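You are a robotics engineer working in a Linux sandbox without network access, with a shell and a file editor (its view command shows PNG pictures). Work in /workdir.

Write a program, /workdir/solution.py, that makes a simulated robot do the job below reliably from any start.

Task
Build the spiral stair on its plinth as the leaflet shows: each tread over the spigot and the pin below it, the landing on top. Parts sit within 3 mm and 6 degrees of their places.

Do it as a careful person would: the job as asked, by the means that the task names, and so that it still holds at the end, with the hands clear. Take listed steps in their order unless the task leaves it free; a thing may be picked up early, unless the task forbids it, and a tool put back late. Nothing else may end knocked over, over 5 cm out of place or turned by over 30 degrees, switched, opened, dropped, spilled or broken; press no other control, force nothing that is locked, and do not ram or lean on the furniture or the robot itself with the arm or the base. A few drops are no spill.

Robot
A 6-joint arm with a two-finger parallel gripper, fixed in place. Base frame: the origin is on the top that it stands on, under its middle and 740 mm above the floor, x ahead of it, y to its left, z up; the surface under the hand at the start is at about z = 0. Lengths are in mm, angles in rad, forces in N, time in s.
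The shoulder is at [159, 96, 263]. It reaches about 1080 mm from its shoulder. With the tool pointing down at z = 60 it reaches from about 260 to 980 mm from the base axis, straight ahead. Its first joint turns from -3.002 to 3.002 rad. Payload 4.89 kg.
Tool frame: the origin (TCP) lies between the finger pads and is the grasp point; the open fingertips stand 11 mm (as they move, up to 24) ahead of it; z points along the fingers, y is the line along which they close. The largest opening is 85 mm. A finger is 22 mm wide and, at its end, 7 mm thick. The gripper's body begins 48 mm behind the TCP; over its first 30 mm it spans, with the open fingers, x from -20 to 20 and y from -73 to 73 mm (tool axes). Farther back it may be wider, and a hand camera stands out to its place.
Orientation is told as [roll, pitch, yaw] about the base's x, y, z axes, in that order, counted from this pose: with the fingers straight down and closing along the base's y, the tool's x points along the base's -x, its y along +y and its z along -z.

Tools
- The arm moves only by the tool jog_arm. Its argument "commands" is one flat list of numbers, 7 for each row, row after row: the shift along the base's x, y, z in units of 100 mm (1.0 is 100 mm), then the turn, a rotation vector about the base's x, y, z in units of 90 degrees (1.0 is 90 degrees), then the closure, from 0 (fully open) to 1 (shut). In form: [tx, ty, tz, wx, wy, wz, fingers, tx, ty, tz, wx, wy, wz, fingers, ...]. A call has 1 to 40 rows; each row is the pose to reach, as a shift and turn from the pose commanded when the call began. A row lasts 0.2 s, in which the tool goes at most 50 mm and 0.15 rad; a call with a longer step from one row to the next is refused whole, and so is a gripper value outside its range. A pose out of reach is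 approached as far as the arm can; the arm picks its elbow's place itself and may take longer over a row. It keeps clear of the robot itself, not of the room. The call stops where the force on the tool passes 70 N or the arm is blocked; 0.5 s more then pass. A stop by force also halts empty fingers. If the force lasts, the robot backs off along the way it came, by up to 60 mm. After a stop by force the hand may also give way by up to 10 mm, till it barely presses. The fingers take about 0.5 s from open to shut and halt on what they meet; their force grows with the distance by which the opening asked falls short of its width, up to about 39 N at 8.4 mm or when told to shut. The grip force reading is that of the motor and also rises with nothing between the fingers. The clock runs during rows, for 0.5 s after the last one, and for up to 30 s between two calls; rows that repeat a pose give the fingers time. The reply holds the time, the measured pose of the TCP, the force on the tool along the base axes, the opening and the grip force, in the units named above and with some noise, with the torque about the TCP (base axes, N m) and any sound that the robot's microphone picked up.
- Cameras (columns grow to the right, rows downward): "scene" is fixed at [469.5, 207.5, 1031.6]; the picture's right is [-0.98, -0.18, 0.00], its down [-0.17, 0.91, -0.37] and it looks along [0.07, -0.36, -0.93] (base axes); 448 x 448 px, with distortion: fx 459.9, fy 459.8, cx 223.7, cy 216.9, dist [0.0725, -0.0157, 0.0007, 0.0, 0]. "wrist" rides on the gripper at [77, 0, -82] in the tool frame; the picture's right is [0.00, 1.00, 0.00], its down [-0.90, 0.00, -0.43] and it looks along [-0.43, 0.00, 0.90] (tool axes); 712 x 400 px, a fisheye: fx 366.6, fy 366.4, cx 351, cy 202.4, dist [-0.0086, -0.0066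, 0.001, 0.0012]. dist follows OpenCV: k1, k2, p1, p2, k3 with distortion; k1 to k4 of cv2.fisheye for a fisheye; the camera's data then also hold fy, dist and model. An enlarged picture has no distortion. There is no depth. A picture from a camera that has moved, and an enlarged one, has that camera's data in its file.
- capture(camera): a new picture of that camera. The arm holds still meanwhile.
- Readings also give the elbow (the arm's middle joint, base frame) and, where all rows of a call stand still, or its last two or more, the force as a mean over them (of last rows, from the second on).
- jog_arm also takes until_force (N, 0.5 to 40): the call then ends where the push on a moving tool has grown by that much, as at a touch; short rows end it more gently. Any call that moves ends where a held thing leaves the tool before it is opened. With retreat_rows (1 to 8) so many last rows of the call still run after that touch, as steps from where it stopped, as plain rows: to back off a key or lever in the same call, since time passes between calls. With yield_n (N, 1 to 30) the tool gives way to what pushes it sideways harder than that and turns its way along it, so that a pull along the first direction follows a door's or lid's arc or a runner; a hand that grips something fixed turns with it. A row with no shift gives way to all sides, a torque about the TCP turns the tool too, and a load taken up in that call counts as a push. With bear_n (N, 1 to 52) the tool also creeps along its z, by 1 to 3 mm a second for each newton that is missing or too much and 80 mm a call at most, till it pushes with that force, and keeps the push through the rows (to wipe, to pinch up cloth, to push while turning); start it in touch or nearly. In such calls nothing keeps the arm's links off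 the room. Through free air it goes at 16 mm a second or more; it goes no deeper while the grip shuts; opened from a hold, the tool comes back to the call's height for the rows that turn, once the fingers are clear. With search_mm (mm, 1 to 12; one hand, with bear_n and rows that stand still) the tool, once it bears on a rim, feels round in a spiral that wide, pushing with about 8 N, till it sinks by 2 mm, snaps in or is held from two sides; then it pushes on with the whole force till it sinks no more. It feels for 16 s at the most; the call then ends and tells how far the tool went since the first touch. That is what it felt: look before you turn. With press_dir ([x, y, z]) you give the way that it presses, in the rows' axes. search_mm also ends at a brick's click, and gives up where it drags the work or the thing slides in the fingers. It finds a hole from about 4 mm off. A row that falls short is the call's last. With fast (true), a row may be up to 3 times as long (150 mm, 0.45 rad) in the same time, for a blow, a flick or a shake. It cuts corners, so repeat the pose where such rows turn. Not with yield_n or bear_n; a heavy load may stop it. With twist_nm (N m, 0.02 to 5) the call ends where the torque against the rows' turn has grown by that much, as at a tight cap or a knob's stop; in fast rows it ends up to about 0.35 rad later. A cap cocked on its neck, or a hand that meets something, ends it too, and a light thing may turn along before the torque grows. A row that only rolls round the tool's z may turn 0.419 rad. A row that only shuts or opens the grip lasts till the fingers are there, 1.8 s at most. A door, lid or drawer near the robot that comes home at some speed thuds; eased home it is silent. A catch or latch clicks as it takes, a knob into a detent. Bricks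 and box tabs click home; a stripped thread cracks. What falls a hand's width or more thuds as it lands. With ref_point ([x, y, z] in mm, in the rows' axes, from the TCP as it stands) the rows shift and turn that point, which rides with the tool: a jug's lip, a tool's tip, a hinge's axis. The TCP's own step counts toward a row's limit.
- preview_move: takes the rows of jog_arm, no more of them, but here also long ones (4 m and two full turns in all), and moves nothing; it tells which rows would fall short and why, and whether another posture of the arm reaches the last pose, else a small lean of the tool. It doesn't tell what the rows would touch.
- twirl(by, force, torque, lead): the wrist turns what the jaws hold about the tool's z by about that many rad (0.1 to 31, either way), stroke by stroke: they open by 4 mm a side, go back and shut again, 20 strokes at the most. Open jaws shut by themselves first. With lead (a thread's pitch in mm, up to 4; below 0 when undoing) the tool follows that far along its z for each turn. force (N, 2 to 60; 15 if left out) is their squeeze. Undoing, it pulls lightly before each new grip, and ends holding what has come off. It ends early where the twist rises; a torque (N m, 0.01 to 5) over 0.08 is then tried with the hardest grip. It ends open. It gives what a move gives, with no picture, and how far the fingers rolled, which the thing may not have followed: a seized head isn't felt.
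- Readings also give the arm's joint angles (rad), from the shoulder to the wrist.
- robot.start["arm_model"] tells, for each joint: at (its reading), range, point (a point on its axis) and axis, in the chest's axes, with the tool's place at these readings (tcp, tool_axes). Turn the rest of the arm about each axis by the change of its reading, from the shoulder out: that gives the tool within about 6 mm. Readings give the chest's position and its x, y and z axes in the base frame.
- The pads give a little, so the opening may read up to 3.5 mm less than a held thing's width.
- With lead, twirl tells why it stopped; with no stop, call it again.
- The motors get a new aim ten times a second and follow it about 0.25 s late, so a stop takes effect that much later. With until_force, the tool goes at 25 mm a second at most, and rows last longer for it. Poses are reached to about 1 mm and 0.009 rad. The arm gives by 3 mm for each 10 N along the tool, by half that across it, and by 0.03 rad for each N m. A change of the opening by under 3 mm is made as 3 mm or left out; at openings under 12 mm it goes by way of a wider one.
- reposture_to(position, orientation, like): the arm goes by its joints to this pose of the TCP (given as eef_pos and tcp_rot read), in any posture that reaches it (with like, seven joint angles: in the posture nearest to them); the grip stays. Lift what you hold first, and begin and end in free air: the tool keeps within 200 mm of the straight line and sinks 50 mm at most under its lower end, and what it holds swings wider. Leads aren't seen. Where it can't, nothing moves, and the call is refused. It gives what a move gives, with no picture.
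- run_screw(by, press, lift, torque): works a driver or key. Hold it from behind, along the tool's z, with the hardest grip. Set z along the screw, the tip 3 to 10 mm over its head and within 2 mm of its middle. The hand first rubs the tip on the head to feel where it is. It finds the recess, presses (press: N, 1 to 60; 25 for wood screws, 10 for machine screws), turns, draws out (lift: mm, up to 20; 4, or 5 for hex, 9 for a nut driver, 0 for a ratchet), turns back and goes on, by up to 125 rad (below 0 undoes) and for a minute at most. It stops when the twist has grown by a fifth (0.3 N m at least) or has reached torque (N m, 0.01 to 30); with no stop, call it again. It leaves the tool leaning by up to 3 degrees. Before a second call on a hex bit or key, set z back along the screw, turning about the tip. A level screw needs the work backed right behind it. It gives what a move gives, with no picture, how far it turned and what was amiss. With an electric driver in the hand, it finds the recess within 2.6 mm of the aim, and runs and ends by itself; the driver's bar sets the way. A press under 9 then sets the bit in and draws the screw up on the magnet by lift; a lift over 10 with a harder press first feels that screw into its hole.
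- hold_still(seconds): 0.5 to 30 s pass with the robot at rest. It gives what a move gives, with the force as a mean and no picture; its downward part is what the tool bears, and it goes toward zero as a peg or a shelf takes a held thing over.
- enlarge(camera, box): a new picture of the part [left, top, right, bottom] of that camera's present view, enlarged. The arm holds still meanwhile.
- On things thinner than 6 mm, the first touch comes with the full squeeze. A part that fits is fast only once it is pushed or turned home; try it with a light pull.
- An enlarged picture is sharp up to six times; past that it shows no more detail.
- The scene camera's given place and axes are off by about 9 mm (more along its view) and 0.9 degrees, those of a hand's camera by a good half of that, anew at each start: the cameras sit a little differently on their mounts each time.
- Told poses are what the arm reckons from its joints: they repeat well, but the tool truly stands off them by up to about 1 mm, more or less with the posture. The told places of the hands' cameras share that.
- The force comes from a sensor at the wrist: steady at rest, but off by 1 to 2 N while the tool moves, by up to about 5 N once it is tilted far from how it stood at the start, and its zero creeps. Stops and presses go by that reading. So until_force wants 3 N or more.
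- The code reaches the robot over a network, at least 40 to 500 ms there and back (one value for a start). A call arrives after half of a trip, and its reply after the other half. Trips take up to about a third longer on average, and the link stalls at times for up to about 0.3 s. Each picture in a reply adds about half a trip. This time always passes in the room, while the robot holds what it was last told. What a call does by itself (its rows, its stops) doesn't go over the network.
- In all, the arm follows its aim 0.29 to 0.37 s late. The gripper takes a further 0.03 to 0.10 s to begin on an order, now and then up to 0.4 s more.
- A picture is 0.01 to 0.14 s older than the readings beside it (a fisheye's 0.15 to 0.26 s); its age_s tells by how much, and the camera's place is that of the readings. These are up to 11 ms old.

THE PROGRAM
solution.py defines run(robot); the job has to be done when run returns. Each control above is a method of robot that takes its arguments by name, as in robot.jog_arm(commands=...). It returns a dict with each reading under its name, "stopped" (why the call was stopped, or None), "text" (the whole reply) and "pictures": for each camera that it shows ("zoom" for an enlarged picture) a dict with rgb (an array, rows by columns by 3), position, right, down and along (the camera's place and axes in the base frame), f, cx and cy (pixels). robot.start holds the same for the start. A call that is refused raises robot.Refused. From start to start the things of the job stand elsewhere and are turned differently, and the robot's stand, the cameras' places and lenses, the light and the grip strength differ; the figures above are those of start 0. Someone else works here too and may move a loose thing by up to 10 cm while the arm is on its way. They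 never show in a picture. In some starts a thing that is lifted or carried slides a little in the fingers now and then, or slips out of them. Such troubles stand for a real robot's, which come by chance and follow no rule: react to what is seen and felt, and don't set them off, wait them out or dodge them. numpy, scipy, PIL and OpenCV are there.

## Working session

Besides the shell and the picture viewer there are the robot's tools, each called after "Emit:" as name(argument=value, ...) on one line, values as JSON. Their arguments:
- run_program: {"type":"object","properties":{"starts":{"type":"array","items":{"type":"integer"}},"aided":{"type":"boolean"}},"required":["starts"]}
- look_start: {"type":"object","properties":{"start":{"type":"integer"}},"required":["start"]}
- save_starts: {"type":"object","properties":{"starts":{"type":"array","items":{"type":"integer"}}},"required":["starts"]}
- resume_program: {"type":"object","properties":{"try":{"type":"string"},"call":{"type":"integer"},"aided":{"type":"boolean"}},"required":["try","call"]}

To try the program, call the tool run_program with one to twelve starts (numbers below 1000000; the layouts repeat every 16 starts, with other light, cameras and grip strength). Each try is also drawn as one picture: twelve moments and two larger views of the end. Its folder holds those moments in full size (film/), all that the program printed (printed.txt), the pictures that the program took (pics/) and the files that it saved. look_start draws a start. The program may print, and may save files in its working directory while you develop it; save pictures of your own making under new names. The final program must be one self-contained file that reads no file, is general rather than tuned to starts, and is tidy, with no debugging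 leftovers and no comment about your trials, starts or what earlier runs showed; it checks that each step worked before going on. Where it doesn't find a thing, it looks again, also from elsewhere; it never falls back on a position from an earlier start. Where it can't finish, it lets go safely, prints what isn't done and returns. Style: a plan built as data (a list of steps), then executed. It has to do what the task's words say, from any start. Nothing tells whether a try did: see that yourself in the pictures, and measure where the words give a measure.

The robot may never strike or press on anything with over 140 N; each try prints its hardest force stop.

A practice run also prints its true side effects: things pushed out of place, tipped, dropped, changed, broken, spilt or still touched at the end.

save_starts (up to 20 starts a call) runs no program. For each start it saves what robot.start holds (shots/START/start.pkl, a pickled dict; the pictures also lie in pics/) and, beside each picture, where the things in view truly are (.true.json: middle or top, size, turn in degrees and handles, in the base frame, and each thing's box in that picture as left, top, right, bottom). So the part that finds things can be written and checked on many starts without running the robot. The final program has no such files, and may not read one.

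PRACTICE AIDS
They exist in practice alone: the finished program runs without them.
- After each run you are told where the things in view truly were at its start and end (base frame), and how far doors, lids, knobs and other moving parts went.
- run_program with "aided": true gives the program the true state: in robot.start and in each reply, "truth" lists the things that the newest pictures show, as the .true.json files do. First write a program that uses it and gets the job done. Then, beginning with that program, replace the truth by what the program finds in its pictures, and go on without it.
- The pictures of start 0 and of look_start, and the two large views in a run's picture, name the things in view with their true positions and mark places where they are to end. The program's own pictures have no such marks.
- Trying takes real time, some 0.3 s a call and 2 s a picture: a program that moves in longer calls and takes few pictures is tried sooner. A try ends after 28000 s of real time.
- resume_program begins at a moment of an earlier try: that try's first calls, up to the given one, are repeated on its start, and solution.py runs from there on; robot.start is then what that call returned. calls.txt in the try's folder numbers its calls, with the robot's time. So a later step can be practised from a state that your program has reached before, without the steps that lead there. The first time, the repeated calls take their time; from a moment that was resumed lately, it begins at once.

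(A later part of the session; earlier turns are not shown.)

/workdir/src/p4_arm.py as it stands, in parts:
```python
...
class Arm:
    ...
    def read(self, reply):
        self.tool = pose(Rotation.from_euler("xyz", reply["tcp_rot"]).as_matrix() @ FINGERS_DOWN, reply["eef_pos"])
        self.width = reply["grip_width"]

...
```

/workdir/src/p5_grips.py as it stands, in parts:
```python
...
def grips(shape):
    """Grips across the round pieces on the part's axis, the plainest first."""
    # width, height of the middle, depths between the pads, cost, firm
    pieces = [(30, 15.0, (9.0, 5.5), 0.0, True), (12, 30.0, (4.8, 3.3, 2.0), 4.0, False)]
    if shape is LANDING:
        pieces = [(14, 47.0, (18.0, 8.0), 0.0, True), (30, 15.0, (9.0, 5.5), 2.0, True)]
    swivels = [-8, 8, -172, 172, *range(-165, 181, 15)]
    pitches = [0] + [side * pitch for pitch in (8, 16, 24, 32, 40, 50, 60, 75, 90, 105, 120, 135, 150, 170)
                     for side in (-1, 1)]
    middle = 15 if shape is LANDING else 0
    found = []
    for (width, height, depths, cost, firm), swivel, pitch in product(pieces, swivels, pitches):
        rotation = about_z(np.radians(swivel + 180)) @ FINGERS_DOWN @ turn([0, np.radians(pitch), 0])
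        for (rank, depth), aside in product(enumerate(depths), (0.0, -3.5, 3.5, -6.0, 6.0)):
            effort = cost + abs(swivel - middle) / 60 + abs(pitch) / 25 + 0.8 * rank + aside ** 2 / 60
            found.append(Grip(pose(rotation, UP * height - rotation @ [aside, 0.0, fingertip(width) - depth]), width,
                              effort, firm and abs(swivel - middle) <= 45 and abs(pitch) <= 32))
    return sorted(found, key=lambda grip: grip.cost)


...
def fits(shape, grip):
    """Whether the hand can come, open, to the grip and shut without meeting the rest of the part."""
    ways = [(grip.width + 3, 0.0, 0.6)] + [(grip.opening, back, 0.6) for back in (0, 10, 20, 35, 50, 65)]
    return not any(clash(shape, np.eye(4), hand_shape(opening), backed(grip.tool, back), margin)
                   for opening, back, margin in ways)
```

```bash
        arm.move(line(arm.commanded, over, 25.0))
        try:
            arm.move(line(over, hover, 5.0), until_force=6.0)
            self.measure_held()
            arm.trim(shifted(target, UP * HOVER) @ inverse(self.held.place))
            arm.slide(shifted(arm.commanded, -UP * (HOVER + 3.0)), 2.0, until_force=7.0)
            gap = (arm.tool @ self.held.place)[2, 3] - target[2, 3]
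            if gap > 2.0:
                raise Setback(f"the {self.held.shape.name} stopped {gap:.1f} mm over its seat")
        except Setback:
            arm.slide(shifted(arm.commanded, UP * (over[2, 3] - arm.commanded[2, 3])), 8.0)
            raise
        part = self.release()
        arm.set_opening(FULL_OPENING)
        seen = self.measure(part, 8.0)
        distance, angle = difference(part.place, target)
        if not seen or distance > 2.0 or angle > 0.05:
            self.loose += [part] if seen else []
            raise Setback(f"the {part.shape.name} does not sit in its place")
        self.built.append(Part(part.shape, seat(len(self.built))))
        self.stair.shape = self.stair_shape()

    def add_part(self, level):
        """Brings the stair up to and including its part number `level`."""
        while len(self.built) <= level:
            if not self.held:
                if self.missing():
                    self.find_parts()
                self.pick(KIT[len(self.built)])
            if self.can_seat(self.grip, self.held.place):
                self.set_on_stair()
            else:
                self.park()


PLAN = [("find the plinth", Builder.find_plinth, ()),
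        ("calibrate the hand camera", Builder.calibrate, ()),
        ("find the treads and the landing", Builder.find_parts, ()),
        *[(f"fit tread {level + 1}", Builder.add_part, (level,)) for level in range(5)],
        ("fit the landing", Builder.add_part, (5,))]


def run(robot):
    builder = Builder(robot)
    for name, step, arguments in PLAN:
        for _ in range(3):
            try:
                step(builder, *arguments)
                break
            except Setback as setback:
                print(f"{name}: {setback}")
        else:
            print("not done:", name)
            return
E
sed -i 's/import combinations, product/import combinations, islice, product/; s/^from scipy.spatial import ConvexHull/from scipy.optimize import least_squares\nfrom scipy.spatial import ConvexHull/' src/p0_head.py
cat > hooks.py <<'E'


# ================= development hooks (not part of the final program)
import time as _time, pickle as _pickle, traceback as _tb
np.set_printoptions(precision=1,suppress=True,linewidth=200)
_S=dict(n=0,pic=0,b=None,truth=None,t0=_time.time())
def _P(T): return f"[{T[0,3]:.1f} {T[1,3]:.1f} {T[2,3]:.1f}] yaw {np.degrees(heading(T)):.1f} lean {np.degrees(lean(T)):.1f}"
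def _log(*a): print(f"#{_S['n']}",*a,flush=True)
_locate=locate
def locate(view,shape,places,span,*a,**k):
    t=_time.process_time(); place,share=_locate(view,shape,places,span,*a,**k); _S['pic']+=1
    im=view.rgb.copy(); _,px,_=view.visible_edges(shape,place); q=view.match(shape,place,1.0)[3]
    for (u,v),w in zip(px,q): cv2.circle(im,(int(round(u*16)),int(round(v*16))),14,(0,255,255) if w>.15 else (255,0,255),-1,cv2.LINE_AA,4)
    cv2.imwrite(f"fit{_S['pic']:03d}.jpg",im[...,::-1])
    v=copy.copy(view); v._gradients={}
    _pickle.dump(dict(view={k:x for k,x in v.__dict__.items() if k not in('blockers','rgb')},jpg=cv2.imencode('.jpg',view.rgb,[cv2.IMWRITE_JPEG_QUALITY,97,cv2.IMWRITE_JPEG_SAMPLING_FACTOR,cv2.IMWRITE_JPEG_SAMPLING_FACTOR_444])[1],blockers=[(s.name,p) for s,p in view.blockers],width=_S['b'].arm.width,level=len(_S['b'].built),shape=shape.name,places=places[:200],span=span,place=place,a=a,k=k),open(f"fit{_S['pic']:03d}.pkl",'wb'))
    _log(f"  fit{_S['pic']:03d} {shape.name} share {share:.2f} n {len(px)} {_P(place)} moved {norm(place[:3,3]-places[len(places)//2][:3,3]):.1f} cpu {_time.process_time()-t:.1f}")
    return place,share
class _Spy:
    def __init__(s,r): s._r=r; s.start=r.start; s.Refused=r.Refused
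    def __getattr__(s,name):
        def call(**k):
            r=getattr(s._r,name)(**k); _S['n']+=1
            if name=='preview_move' and 'short' in r['text']: _log('  preview:',r['text'][:130])
            if name=='jog_arm':
                extra=[l for l in r['text'].split('\n') if l.split(':')[0] not in('clock','eef_pos','tcp_rot','ft_force','mean force','wrist_torque','grip_width','finger_force','joint angles','elbow','chest position','chest axes',"joints allow a turn about the tool's z of")]
                if extra or 'until_force' in k: _log('  jog',r['clock'],r['eef_pos'],'F',r['ft_force'],'w',r['grip_width'],[e[:110] for e in extra])
            if r.get('truth'):
                now={(t['name'],tuple(t['centre']),t['yaw'],t['tilt']) for t in r['truth']}
                new=now-(_S['truth'] or set()); _S['truth']=now|(_S['truth'] or set())
                if new and not (_S['b'] and _S['b'].held): _log('  TRUE',[x for x in new if 'blank' not in x[0]])
            return r
        return call
def _wrap(cls,name):
    f=getattr(cls,name)
    def g(self,*a,**k):
        _S['b']=self; t=_time.process_time()
        r=f(self,*a,**k); x=''
        if name=='calibrate': x=f"{self.correction[:3,3]} {np.degrees(turn_vector(self.correction[:3,:3]))} plinth {_P(self.stair.place)} leaflet {_P(self.leaflet.place@pose(None,[96.5,0,0]))}"
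        if name=='measure_held':
            d=self.grip.tool@self.held.place; x=f"off {d[:3,3]} {np.degrees(turn_vector(d[:3,:3]))} w {self.arm.width}"
        if name=='approach': x=f"{_P(r[0].place)} grip w{r[1].width} cost {r[1].cost:.1f} {_P(r[1].tool)}"
        if name=='measure_target': x=_P(r)
        _log(name,x,f"cpu {_time.process_time()-t:.1f}"); return r
    setattr(cls,name,g)
for _n in 'find_plinth calibrate find_parts approach pick park measure_target measure_held set_on_stair'.split(): _wrap(Builder,_n)
_run=run
def run(robot):
    if 'arm_model' not in robot.start: robot.start['arm_model']=ARM_MODEL
    for c in('wrist','scene'):
        if c not in robot.start['pictures']: robot.start['pictures'][c]=robot.capture(camera=c)['pictures'][c]
    try: _run(_Spy(robot))
    finally: print(' '*1500+f"END built {len(_S['b'].built)} calls {_S['n']} real {_time.time()-_S['t0']:.0f} cpu {_time.process_time():.0f}")
E
cat > build.sh <<'E'
#!/bin/bash
cd /workdir
python - "$@" <<'P'
import glob,sys,pickle
s='\n\n'.join(open(f).read().rstrip('\n')+'\n' for f in sorted(glob.glob('src/p*.py')))
if 'final' not in sys.argv:
    s+=open('hooks.py').read()+'\nARM_MODEL='+repr(pickle.load(open('shots/0/start.pkl','rb'))['arm_model'])+'\n'
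    for f in sys.argv[1:]: s+=open(f).read()
open('solution.py','w').write(s)
P
python -c "import solution"
E
chmod +x build.sh; ./build.sh; cat > t2.py <<'E'
from dev import *
class R: start=pickle.load(open('shots/0/start.pkl','rb'))
a=Arm(R); print(a.__dict__.keys(),a.shoulder,a.upper_arm,a.forearm,a.side_offset,a.wrist_link,a.hand_length)
for x in pickle.load(open('runs/004_start7/out.pkl','rb'))[:9]:
    a.read(x[1]); print(x[1]['joint angles'],round(a.spin(a.tool),3),a.reaches(a.tool),difference(a.tool,a.tool_at(a.tool[:3,3],a.tool[:3,2],a.spin(a.tool))))
for sh in TREAD,LANDING:
    t=time.time();G=grips(sh);F=[g for g in G[:600] if fits(sh,g)];print(len(G),len(F),time.time()-t)
    for g in F[:8]: print(g.width,round(g.cost,2),g.tool[:3,3],np.degrees(heading(g.tool)).round(),g.tool[:3,2])
E
python t2.py
```

```text
dict_keys(['robot', 'tool', 'width', 'commanded', 'opening', 'shoulder', 'upper_arm', 'forearm', 'side_offset', 'wrist_link', 'hand_length']) [ 59.8  -0.1 263.1] 425.00297752153773 391.9606620097899 133.97477999999998 100.01743369609164 242.08000118261373
[-0.206, 0.609, 0.0, 1.651, 2.26, 1.573, 2.197] 2.197 True (np.float64(0.0), np.float64(9.170896043038188e-17))
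[-0.206, 0.602, 0.0, 1.667, 2.267, 1.573, 0.993] 0.992 True (np.float64(0.0), np.float64(9.970378609711514e-17))
[-0.213, 0.595, 0.0, 1.679, 2.274, 1.571, -0.211] -0.211 True (np.float64(0.0), np.float64(7.15072194731661e-18))
[-0.22, 0.6, 0.0, 1.669, 2.271, 1.567, -1.417] -1.416 True (np.float64(0.0), np.float64(1.1275786645346428e-16))
[-0.216, 0.611, 0.0, 1.649, 2.26, 1.569, -2.616] -2.616 True (np.float64(0.0), np.float64(2.2064550140705596e-16))
[-0.33, 0.916, 0.0, 1.021, 1.475, 1.377, -2.779] -2.777 True (np.float64(0.0), np.float64(1.58383198369157e-16))
[-0.482, 0.66, 0.0, 1.564, 1.979, 1.131, -2.11] -2.109 True (np.float64(0.0), np.float64(2.221006079162698e-16))
[-0.353, 0.639, 0.0, 2.382, 3.74, 1.333, -0.269] -0.268 True (np.float64(0.0), np.float64(3.114775874520753e-17))
[0.176, 0.791, 0.0, 1.52, 2.15, 2.302, 1.81] 1.81 True (np.float64(0.0), np.float64(1.0378637894036376e-16))
20300 158 1.022029161453247
30 0.0 [ 0.    0.   29.74] -0.0 [ 0.  0. -1.]
30 0.13 [ 0.    0.   29.74] -8.0 [ 0.  0. -1.]
30 0.13 [ 0.    0.   29.74] 8.0 [ 0.  0. -1.]
30 0.2 [ 3.5  -0.   29.74] -0.0 [ 0.  0. -1.]
30 0.2 [-3.5   0.   29.74] -0.0 [ 0.  0. -1.]
30 0.32 [ 2.05 -0.   29.59] -0.0 [-0.14  0.   -0.99]
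30 0.32 [-2.05  0.   29.59] -0.0 [ 0.14 -0.   -0.99]
30 0.34 [-3.47  0.49 29.74] -8.0 [ 0.  0. -1.]
16240 544 3.5305607318878174
14 0.0 [ 0.    0.   53.41] 15.0 [ 0.  0. -1.]
14 0.12 [ 0.    0.   53.41] 8.0 [ 0.  0. -1.]
14 0.2 [ 3.38  0.91 53.41] 15.0 [ 0.  0. -1.]
14 0.2 [-3.38 -0.91 53.41] 15.0 [ 0.  0. -1.]
14 0.25 [ 0.    0.   53.41] -0.0 [ 0.  0. -1.]
14 0.25 [ 0.    0.   53.41] 30.0 [ 0.  0. -1.]
14 0.32 [ 0.86  0.23 53.35] 15.0 [-0.13 -0.04 -0.99]
14 0.32 [-0.86 -0.23 53.35] 15.0 [ 0.13  0.04 -0.99]
```

```bash
cd /workdir; python - <<'E'
s=open('src/p5_grips.py').read()
s=s.replace("(0.0, -3.5, 3.5, -6.0, 6.0)","(0.0, -3.0, 3.0, -6.0, 6.0)").replace("+ aside ** 2 / 60","+ (aside - behind) ** 2 / 40")
s=s.replace("        for (rank, depth)","        behind = 3.0 * np.cos(np.radians(swivel)) if width == 30 else 0.0      # keeps the pads off the plate\n        for (rank, depth)")
s=s.replace("(grip.width + 3, 0.0, 0.6)","(grip.width + 2, 0.0, 1.0)")
open('src/p5_grips.py','w').write(s)
E
./build.sh; cat > log.sh <<'E'
#!/bin/bash
# log.sh START [filter-out regex]
d=$(ls -d /workdir/runs/*_start$1 /workdir/runs/*_start$1_* 2>/dev/null| sort | tail -1); echo $d; sed 's/^  *END/END/' $d/printed.txt | grep -Ev "${2:-zzzz}" | cut -c1-${3:-220}
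E
chmod +x log.sh
```

```text
(no output)
```

Emit:
run_program(starts=[7], aided=true)

```text
start 7: the program crashed; ended at 10 s after 9 calls; force stops 0; side effects: none; picture: runs/007_start7/film.png
truly, at the start (base frame, mm): stair plinth middle [503.0, -263.0, 17.0], turned 171.0 degrees; stair tread middle [720.0, -191.0, 46.0], turned 169.0 degrees; stair tread middle [716.0, -4.0, 38.0], turned 174.0 degrees; stair tread middle [848.0, -175.0, 46.0], turned -5.0 degrees; stair tread middle [323.0, -187.0, 46.0], turned -85.0 degrees; stair tread middle [202.0, -188.0, 46.0], turned -92.0 degrees; stair landing middle [184.0, -328.0, 52.0], turned -167.0 degrees; leaflet middle [502.0, -510.0, 133.0], turned 180.0 degrees; landing board middle [265.0, -260.0, 4.0], turned 180.0 degrees; lime spindle blank middle [50.0, -563.0, 23.0], turned 101.0 degrees
truly, at the end (base frame, mm): stair plinth middle [503.0, -263.0, 17.0], turned 171.0 degrees; stair tread middle [720.0, -191.0, 46.0], turned 169.0 degrees; stair tread middle [716.0, -4.0, 38.0], turned 174.0 degrees; stair tread middle [848.0, -175.0, 46.0], turned -5.0 degrees; stair tread middle [323.0, -187.0, 46.0], turned -85.0 degrees; stair tread middle [202.0, -188.0, 46.0], turned -92.0 degrees; stair landing middle [184.0, -328.0, 52.0], turned -167.0 degrees; leaflet middle [502.0, -510.0, 133.0], turned 180.0 degrees; tread board middle [755.0, -260.0, 4.0], turned -180.0 degrees; landing board middle [265.0, -260.0, 4.0], turned 180.0 degrees
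UE [('stair plinth', (503.0, -263.0, 17.0), 171.0, 0), ('leaflet', (502.0, -510.0, 133.0), 180.0, 0), ('landing board', (265.0, -260.0, 4.0), 180.0, 0), ('stair landing', (184.0, -328.0, 52.0), -167.0, 0), ('stair tread', (323.0, -187.0, 46.0), -85.0, 0), ('stair tread', (716.0, -4.0, 38.0), 174.0, 0), ('stair tread', (202.0, -188.0, 46.0), -92.0, 0), ('stair tread', (720.0, -191.0, 46.0), 169.0, 0), ('stair tread', (848.0, -175.0, 46.0), -5.0, 0)]
#6   TRUE [('tread board', (755.0, -260.0, 4.0), -180.0, 0)]
Traceback (most recent call last):
  File "solution.py", line 1209, in run
    try: _run(_Spy(robot))
         ~~~~^^^^^^^^^^^^^
  File "solution.py", line 1151, in run
    step(builder, *arguments)
    ~~~~^^^^^^^^^^^^^^^^^^^^^
  File "solution.py", line 891, in find_plinth
    if self.measure_stair(stair):
       ~~~~~~~~~~~~~~~~~~^^^^^^^
  File "solution.py", line 907, in measure_stair
    place, _ = locate(view, stair.shape, guesses, 120.0, spread=spread)
               ~~~~~~^^^^^^^^^^^^^^^^^^^^^^^^^^^^^^^^^^^^^^^^^^^^^^^^^^
  File "solution.py", line 1173, in locate
    _pickle.dump(dict(view={k:x for k,x in v.__dict__.items() if k not in('blockers','rgb')},jpg=cv2.imencode('.jpg',view.rgb,[cv2.IMWRITE_JPEG_QUALITY,97,cv2.IMWRITE_JPEG_SAMPLING_FACTOR,cv2.IMWRITE_JPEG_SAMPLING_FACTOR_444])[1],blockers=[(s.name,p) for s,p in view.blockers],width=_S['b'].arm.width,level=len(_S['b'].built),shape=shape.name,places=places[:200],span=span,place=place,a=a,k=k),open(f"fit{_S['pic']:03d}.pkl",'wb'))
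                                                                                                                                                                                                                                                                                           ^^^^^^^^^^^
AttributeError: 'NoneType' object has no attribute 'arm'

During handling of the above exception, another exception occurred:

Traceback (most recent call last):
  File "solution.py", line 1210, in run
    finally: print(' '*1500+f"END built {len(_S['b'].built)} calls {_S['n']} real {_time.time()-_S['t0']:.0f} cpu {_time.process_time():.0f}")
                                             ^^^^^^^^^^^^^
AttributeError: 'NoneType' object has no attribute 'built'
```

```bash
cd /workdir; ./log.sh 7 | head -90
```

```text
/workdir/runs/007_start7
#1   TRUE [('stair plinth', (503.0, -263.0, 17.0), 171.0, 0), ('leaflet', (502.0, -510.0, 133.0), 180.0, 0), ('landing board', (265.0, -260.0, 4.0), 180.0, 0), ('stair landing', (184.0, -328.0, 52.0), -167.0, 0), ('stair
#6   TRUE [('tread board', (755.0, -260.0, 4.0), -180.0, 0)]
Traceback (most recent call last):
  File "solution.py", line 1209, in run
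    try: _run(_Spy(robot))
         ~~~~^^^^^^^^^^^^^
  File "solution.py", line 1151, in run
    step(builder, *arguments)
    ~~~~^^^^^^^^^^^^^^^^^^^^^
  File "solution.py", line 891, in find_plinth
    if self.measure_stair(stair):
       ~~~~~~~~~~~~~~~~~~^^^^^^^
  File "solution.py", line 907, in measure_stair
    place, _ = locate(view, stair.shape, guesses, 120.0, spread=spread)
               ~~~~~~^^^^^^^^^^^^^^^^^^^^^^^^^^^^^^^^^^^^^^^^^^^^^^^^^^
  File "solution.py", line 1173, in locate
    _pickle.dump(dict(view={k:x for k,x in v.__dict__.items() if k not in('blockers','rgb')},jpg=cv2.imencode('.jpg',view.rgb,[cv2.IMWRITE_JPEG_QUALITY,97,cv2.IMWRITE_JPEG_SAMPLING_FACTOR,cv2.IMWRITE_JPEG_SAMPLING_FACTOR
                                                                                                                                                                                                                            
AttributeError: 'NoneType' object has no attribute 'arm'

During handling of the above exception, another exception occurred:

Traceback (most recent call last):
  File "solution.py", line 1210, in run
    finally: print(' '*1500+f"END built {len(_S['b'].built)} calls {_S['n']} real {_time.time()-_S['t0']:.0f} cpu {_time.process_time():.0f}")
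                                             ^^^^^^^^^^^^^
AttributeError: 'NoneType' object has no attribute 'built'
```

```bash
cd /workdir; sed -i 's/^_run=run/PLAN=[(n,getattr(Builder,f.__name__),a) for n,f,a in PLAN]\n_run=run/' hooks.py; ./build.sh; wc -l src/*
```

```text
   15 src/p0_head.py
  176 src/p1_geometry.py
   94 src/p2_kit.py
  233 src/p3_pictures.py
  129 src/p4_arm.py
   46 src/p5_grips.py
  452 src/p6_job.py
 1145 total
```

Emit:
run_program(starts=[7], aided=true)

```text
start 7: the program ran to its end; ended at 343 s after 651 calls; force stops 0; side effects: none; picture: runs/008_start7/film.png
truly, at the start (base frame, mm): stair plinth middle [503.0, -263.0, 17.0], turned 171.0 degrees; stair tread middle [720.0, -191.0, 46.0], turned 169.0 degrees; stair tread middle [716.0, -4.0, 38.0], turned 174.0 degrees; stair tread middle [848.0, -175.0, 46.0], turned -5.0 degrees; stair tread middle [323.0, -187.0, 46.0], turned -85.0 degrees; stair tread middle [202.0, -188.0, 46.0], turned -92.0 degrees; stair landing middle [184.0, -328.0, 52.0], turned -167.0 degrees; leaflet middle [502.0, -510.0, 133.0], turned 180.0 degrees; landing board middle [265.0, -260.0, 4.0], turned 180.0 degrees; lime spindle blank middle [50.0, -563.0, 23.0], turned 101.0 degrees
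truly, at the end (base frame, mm): stair plinth middle [503.0, -263.0, 17.0], turned 171.0 degrees; stair tread middle [497.0, -228.0, 60.0], turned 101.0 degrees; stair tread middle [469.0, -270.0, 108.0], turned -169.0 degrees; stair tread middle [848.0, -175.0, 46.0], turned -5.0 degrees; stair tread middle [474.0, -243.0, 84.0], turned 146.0 degrees; stair tread middle [202.0, -188.0, 46.0], turned -92.0 degrees; stair landing middle [184.0, -328.0, 52.0], turned -167.0 degrees; leaflet middle [502.0, -510.0, 133.0], turned 180.0 degrees; landing board middle [265.0, -260.0, 4.0], turned 180.0 degrees; tread board middle [755.0, -260.0, 4.0], turned 180.0 degrees
0 mm a
#646   preview: would fall short: row 15, 16, 17, 18, 19, 20 (row 15: joint 6 at its end (1 is at the shoulder); short by 5.0 mm and 1.274 rad; an
#647   preview: would fall short: row 16, 17, 18, 19, 20, 21 (row 16: joint 6 at its end (1 is at the shoulder); short by 7.0 mm and 1.239 rad; an
#648   preview: would fall short: row 16, 17, 18, 19, 20, 21, 22 (row 16: joint 6 at its end (1 is at the shoulder); short by 5.0 mm and 1.274 rad
#649   preview: would fall short: row 17, 18, 19, 20, 21, 22, 23 (row 17: joint 6 at its end (1 is at the shoulder); short by 7.0 mm and 1.239 rad
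#650   preview: would fall short: row 17, 18, 19, 20, 21, 22, 23, 24 (row 17: joint 6 at its end (1 is at the shoulder); short by 5.0 mm and 1.274
#651   preview: would fall short: row 18, 19, 20, 21, 22, 23, 24, 25 (row 18: joint 6 at its end (1 is at the shoulder); short by 7.0 mm and 1.239
fit tread 4: no tread can be gripped where it lies
not done: fit tread 4
                                                                                                                                                                                                                                                                                                                                                                                                                                                                                                                                                                                                                                                                                                                                                                                                                                                                                                                                                                                                                                                                                                                                                                                                                                                                                                                                                                                                                                                                                                                                                            END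 built 3 calls 651 real 327 cpu 64
```

```bash
cd /workdir; ./log.sh 7 | head -90
```

```text
/workdir/runs/008_start7
#1   TRUE [('leaflet', (502.0, -510.0, 133.0), 180.0, 0), ('stair tread', (323.0, -187.0, 46.0), -85.0, 0), ('stair tread', (716.0, -4.0, 38.0), 174.0, 0), ('stair tread', (720.0, -191.0, 46.0), 169.0, 0), ('landing boar
#6   TRUE [('tread board', (755.0, -260.0, 4.0), -180.0, 0)]
#9   fit001 stair share 0.98 n 336 [499.3 -268.3 9.7] yaw 81.3 lean 0.3 moved 37.1 cpu 1.4
#9 find_plinth  cpu 3.6
#13   fit002 plinth share 0.98 n 380 [499.7 -268.0 9.8] yaw 81.4 lean 0.3 moved 0.5 cpu 0.1
#17   fit003 plinth share 0.95 n 386 [512.1 -267.9 10.0] yaw 81.3 lean 0.4 moved 12.8 cpu 0.2
#18   preview: would fall short: row 25, 26, 27, 28, 29, 30, 31 (row 25: joint 6 at its end (1 is at the shoulder); short by 1.0 mm and 1.798 rad
#19   preview: would fall short: row 27, 28, 29, 30, 31, 32, 33, 34, 35 (row 27: joint 6 at its end (1 is at the shoulder); short by 1.0 mm and 1
#20   preview: would fall short: row 28, 29, 30, 31, 32, 33, 34, 35, 36 (row 28: joint 6 at its end (1 is at the shoulder); short by 1.0 mm and 1
#21   preview: would fall short: row 28, 29, 30, 31, 32, 33, 34, 35, 36, 37, 38 (row 28: joint 6 at its end (1 is at the shoulder); short by 1.0 
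#22   preview: would fall short: row 15, 16, 17, 18, 19, 20 (row 15: joint 6 at its end (1 is at the shoulder); short by 1.0 mm and 1.815 rad; an
#23   preview: would fall short: row 15, 16, 17, 18, 19, 20, 21 (row 15: joint 6 at its end (1 is at the shoulder); short by 1.0 mm and 1.815 rad
#24   preview: would fall short: row 16, 17, 18, 19, 20, 21, 22 (row 16: joint 6 at its end (1 is at the shoulder); short by 1.0 mm and 1.815 rad
#25   preview: would fall short: row 17, 18, 19, 20, 21, 22, 23, 24 (row 17: joint 6 at its end (1 is at the shoulder); short by 1.0 mm and 1.815
#26   preview: would fall short: row 17, 18, 19, 20, 21, 22, 23, 24 (row 17: joint 6 at its end (1 is at the shoulder); short by 1.0 mm and 1.815
#27   preview: would fall short: row 25, 26, 27, 28 (row 25: joint 6 at its end (1 is at the shoulder); short by 1.0 mm and 1.763 rad; another po
#28   preview: would fall short: row 27, 28, 29, 30, 31, 32 (row 27: joint 6 at its end (1 is at the shoulder); short by 1.0 mm and 1.763 rad; an
#29   preview: would fall short: row 29, 30, 31, 32, 33, 34 (row 29: joint 6 at its end (1 is at the shoulder); short by 1.0 mm and 1.728 rad; an
#30   preview: would fall short: row 28, 29, 30, 31, 32, 33, 34, 35 (row 28: joint 6 at its end (1 is at the shoulder); short by 1.0 mm and 1.763
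#31   preview: would fall short: row 30, 31, 32, 33, 34, 35, 36, 37 (row 30: joint 6 at its end (1 is at the shoulder); short by 1.0 mm and 1.728
#32   preview: would fall short: row 16, 17, 18, 19, 20 (row 16: joint 6 at its end (1 is at the shoulder); short by 0.0 mm and 1.623 rad; anothe
#33   preview: would fall short: row 17, 18, 19, 20, 21 (row 17: joint 6 at its end (1 is at the shoulder); short by 0.0 mm and 1.606 rad; anothe
#34   preview: would fall short: row 17, 18, 19, 20, 21, 22 (row 17: joint 6 at its end (1 is at the shoulder); short by 0.0 mm and 1.623 rad; an
#35   preview: would fall short: row 18, 19, 20, 21, 22, 23 (row 18: joint 6 at its end (1 is at the shoulder); short by 0.0 mm and 1.606 rad; an
#36   preview: would fall short: row 25, 26, 27, 28, 29, 30, 31, 32, 33, 34 (row 25: joint 6 at its end (1 is at the shoulder); short by 1.0 mm a
#37   preview: would fall short: row 27, 28, 29, 30, 31, 32, 33, 34, 35, 36, 37, 38 (row 27: joint 6 at its end (1 is at the shoulder); short by 
#38   preview: would fall short: row 15, 16, 17, 18, 19, 20 (row 15: joint 6 at its end (1 is at the shoulder); short by 1.0 mm and 1.71 rad; ano
#39   preview: would fall short: row 15, 16, 17, 18, 19, 20, 21 (row 15: joint 6 at its end (1 is at the shoulder); short by 1.0 mm and 1.728 rad
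#40   preview: would fall short: row 16, 17, 18, 19, 20, 21, 22 (row 16: joint 6 at its end (1 is at the shoulder); short by 1.0 mm and 1.71 rad;
#41   preview: would fall short: row 16, 17, 18, 19, 20, 21, 22, 23 (row 16: joint 6 at its end (1 is at the shoulder); short by 1.0 mm and 1.728
#42   preview: would fall short: row 17, 18, 19, 20, 21, 22, 23, 24 (row 17: joint 6 at its end (1 is at the shoulder); short by 1.0 mm and 1.71 
#43   preview: would fall short: row 17, 18, 19, 20, 21, 22, 23, 24, 25 (row 17: joint 6 at its end (1 is at the shoulder); short by 1.0 mm and 1
#44   preview: would fall short: row 18, 19, 20, 21, 22, 23, 24, 25, 26 (row 18: joint 6 at its end (1 is at the shoulder); short by 1.0 mm and 1
#45   preview: would fall short: row 25, 26, 27, 28, 29, 30, 31, 32, 33, 34, 35, 36 (row 25: joint 6 at its end (1 is at the shoulder); short by 
#46   preview: would fall short: row 14, 15, 16, 17, 18, 19, 20 (row 14: joint 6 at its end (1 is at the shoulder); short by 2.0 mm and 1.693 rad
#47   preview: would fall short: row 14, 15, 16, 17, 18, 19, 20, 21 (row 14: joint 6 at its end (1 is at the shoulder); short by 1.0 mm and 1.902
#48   preview: would fall short: row 15, 16, 17, 18, 19, 20, 21, 22 (row 15: joint 6 at its end (1 is at the shoulder); short by 2.0 mm and 1.693
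#49   preview: would fall short: row 15, 16, 17, 18, 19, 20, 21, 22, 23 (row 15: joint 6 at its end (1 is at the shoulder); short by 1.0 mm and 1
#50   preview: would fall short: row 16, 17, 18, 19, 20, 21, 22, 23, 24 (row 16: joint 6 at its end (1 is at the shoulder); short by 2.0 mm and 1
#51   preview: would fall short: row 16, 17, 18, 19, 20, 21, 22, 23, 24, 25 (row 16: joint 6 at its end (1 is at the shoulder); short by 1.0 mm a
#52   preview: would fall short: row 17, 18, 19, 20, 21, 22, 23, 24, 25, 26 (row 17: joint 6 at its end (1 is at the shoulder); short by 2.0 mm a
#53   preview: would fall short: row 17, 18, 19, 20, 21, 22, 23, 24, 25, 26, 27 (row 17: joint 6 at its end (1 is at the shoulder); short by 1.0 
#54   preview: would fall short: row 25, 26 (row 25: joint 6 at its end (1 is at the shoulder); short by 1.0 mm and 1.833 rad; another posture of
#55   preview: would fall short: row 27, 28, 29, 30 (row 27: joint 6 at its end (1 is at the shoulder); short by 1.0 mm and 1.833 rad; another po
#56   preview: would fall short: row 29, 30, 31, 32 (row 29: joint 6 at its end (1 is at the shoulder); short by 0.0 mm and 1.833 rad; another po
#57   preview: would fall short: row 28, 29, 30, 31, 32, 33 (row 28: joint 6 at its end (1 is at the shoulder); short by 1.0 mm and 1.833 rad; an
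#58   preview: would fall short: row 30, 31, 32, 33, 34, 35 (row 30: joint 6 at its end (1 is at the shoulder); short by 0.0 mm and 1.833 rad; an
#59   preview: would fall short: row 30, 31, 32, 33, 34, 35, 36, 37 (row 30: joint 6 at its end (1 is at the shoulder); short by 1.0 mm and 1.833
#60   preview: would fall short: row 17, 18, 19, 20 (row 17: joint 6 at its end (1 is at the shoulder); short by 0.0 mm and 1.833 rad; another po
#61   preview: would fall short: row 17, 18, 19, 20, 21 (row 17: joint 6 at its end (1 is at the shoulder); short by 1.0 mm and 1.833 rad; anothe
#62   preview: would fall short: row 18, 19, 20, 21, 22 (row 18: joint 6 at its end (1 is at the shoulder); short by 0.0 mm and 1.833 rad; anothe
#66   fit004 plinth share 0.97 n 380 [497.8 -260.5 9.2] yaw 81.4 lean 0.3 moved 7.9 cpu 0.1
#66 calibrate [ 8.2 -3.2  9.2] [ 0.  -0.1 -0.1] plinth [505.5 -262.9 0.0] yaw 81.4 lean 0.0 leaflet [529.5 -519.4 0.0] yaw -90.0 lean 0.0 cpu 5.2
#71   fit005 tread share 0.92 n 416 [756.6 -197.0 8.1] yaw 169.1 lean 0.2 moved 4.5 cpu 0.1
#72   fit006 tread share 0.96 n 442 [814.5 -170.7 8.5] yaw -4.5 lean 0.2 moved 6.2 cpu 0.1
#76   fit007 landing share 0.81 n 661 [217.3 -303.2 8.4] yaw -167.1 lean 0.2 moved 5.0 cpu 0.2
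#77   fit008 tread share 0.94 n 446 [204.1 -152.1 8.0] yaw -91.7 lean 0.2 moved 6.6 cpu 0.1
#81   fit009 tread share 0.91 n 419 [753.2 -6.4 1.1] yaw 174.5 lean 0.1 moved 4.2 cpu 0.1
#88   fit010 tread share 0.98 n 351 [321.7 -151.5 9.2] yaw -84.6 lean 0.3 moved 6.0 cpu 0.1
#88 find_parts  cpu 20.0
#89   preview: would fall short: row 25, 26, 27, 28, 29, 30, 31, 32, 33, 34 (row 25: joint 6 at its end (1 is at the shoulder); short by 2.0 mm a
#90   preview: would fall short: row 14, 15, 16, 17, 18, 19, 20, 21, 22 (row 14: joint 6 at its end (1 is at the shoulder); short by 2.0 mm and 1
#91   preview: would fall short: row 15, 16, 17, 18, 19, 20, 21, 22, 23 (row 15: joint 6 at its end (1 is at the shoulder); short by 5.0 mm and 1
#92   preview: would fall short: row 14, 15, 16, 17, 18, 19, 20, 21, 22, 23 (row 14: joint 6 at its end (1 is at the shoulder); short by 2.0 mm a
#93   preview: would fall short: row 15, 16, 17, 18, 19, 20, 21, 22, 23, 24 (row 15: joint 6 at its end (1 is at the shoulder); short by 5.0 mm a
#94   preview: would fall short: row 15, 16, 17, 18, 19, 20, 21, 22, 23, 24, 25 (row 15: joint 6 at its end (1 is at the shoulder); short by 2.0 
#95   preview: would fall short: row 16, 17, 18, 19, 20, 21, 22, 23, 24, 25, 26 (row 16: joint 6 at its end (1 is at the shoulder); short by 5.0 
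#96   preview: would fall short: row 17, 18, 19, 20, 21, 22, 23, 24, 25, 26, 27, 28 (row 17: joint 6 at its end (1 is at the shoulder); short by 
#97   preview: would fall short: row 18, 19, 20, 21, 22, 23, 24, 25, 26, 27, 28, 29 (row 18: joint 6 at its end (1 is at the shoulder); short by 
#99   TRUE []
#99 approach [756.6 -197.0 8.1] yaw 169.1 lean 0.2 grip w30 cost 0.0 [-3.0 0.0 29.7] yaw -0.0 lean 180.0 cpu 1.4
#100   fit011 tread share 0.89 n 341 [756.5 -197.6 8.1] yaw 169.1 lean 0.1 moved 0.6 cpu 0.1
#102   jog 100.5 [759.5, -198.0, 37.8] F [-0.2, 0.3, -0.5] w 46.0 []
#103   fit012 tread share 0.82 n 358 [756.0 -197.5 8.2] yaw 169.1 lean 0.2 moved 0.4 cpu 0.1
#107   TRUE [('tread board', (755.0, -260.0, 4.0), 180.0, 0)]
#109   fit013 tread share 0.82 n 334 [755.1 -197.1 108.3] yaw 169.4 lean 0.3 moved 0.6 cpu 0.1
#109 measure_held off [ 0.5 -0.3  0.1] [-0.3 -0.3  0.3] w 30.0 cpu 0.1
#109 pick  cpu 1.8
#112   fit014 tread share 0.82 n 334 [417.1 -279.9 101.9] yaw 101.5 lean 0.2 moved 0.1 cpu 0.1
#112 measure_held off [ 0.5 -0.3  0.1] [-0.4 -0.2  0.2] w 30.0 cpu 0.2
#113   fit015 plinth share 0.99 n 233 [505.0 -262.5 0.1] yaw 81.5 lean 0.2 moved 0.6 cpu 0.1
#113 measure_target [505.0 -262.6 22.1] yaw 101.5 lean 0.0 cpu 0.4
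#115   jog 119.1 [505.9, -266.3, 68.4] F [-0.1, 0.3, -2.3] w 30.0 []
#116   fit016 tread share 0.85 n 334 [505.9 -262.6 38.9] yaw 101.5 lean 0.2 moved 0.1 cpu 0.1
#116 measure_held off [ 0.5 -0.3  0.2] [-0.4 -0.2  0.2] w 30.0 cpu 0.1
#120   jog 126.3 [505.4, -266.4, 51.5] F [-0.2, -0.2, -0.3] w 30.0 ['stopped in row 11: the force on the tool changed by as much as was asked; the commanded pose now lies on the r']
#124   fit017 tread share 0.94 n 337 [505.1 -263.0 22.0] yaw 101.5 lean 0.2 moved 0.3 cpu 0.1
#124 set_on_stair  cpu 0.7
#126 approach [321.7 -151.5 9.2] yaw -84.6 lean 0.3 grip w30 cost 0.0 [-3.0 0.0 29.7] yaw -0.0 lean 180.0 cpu 0.6
```

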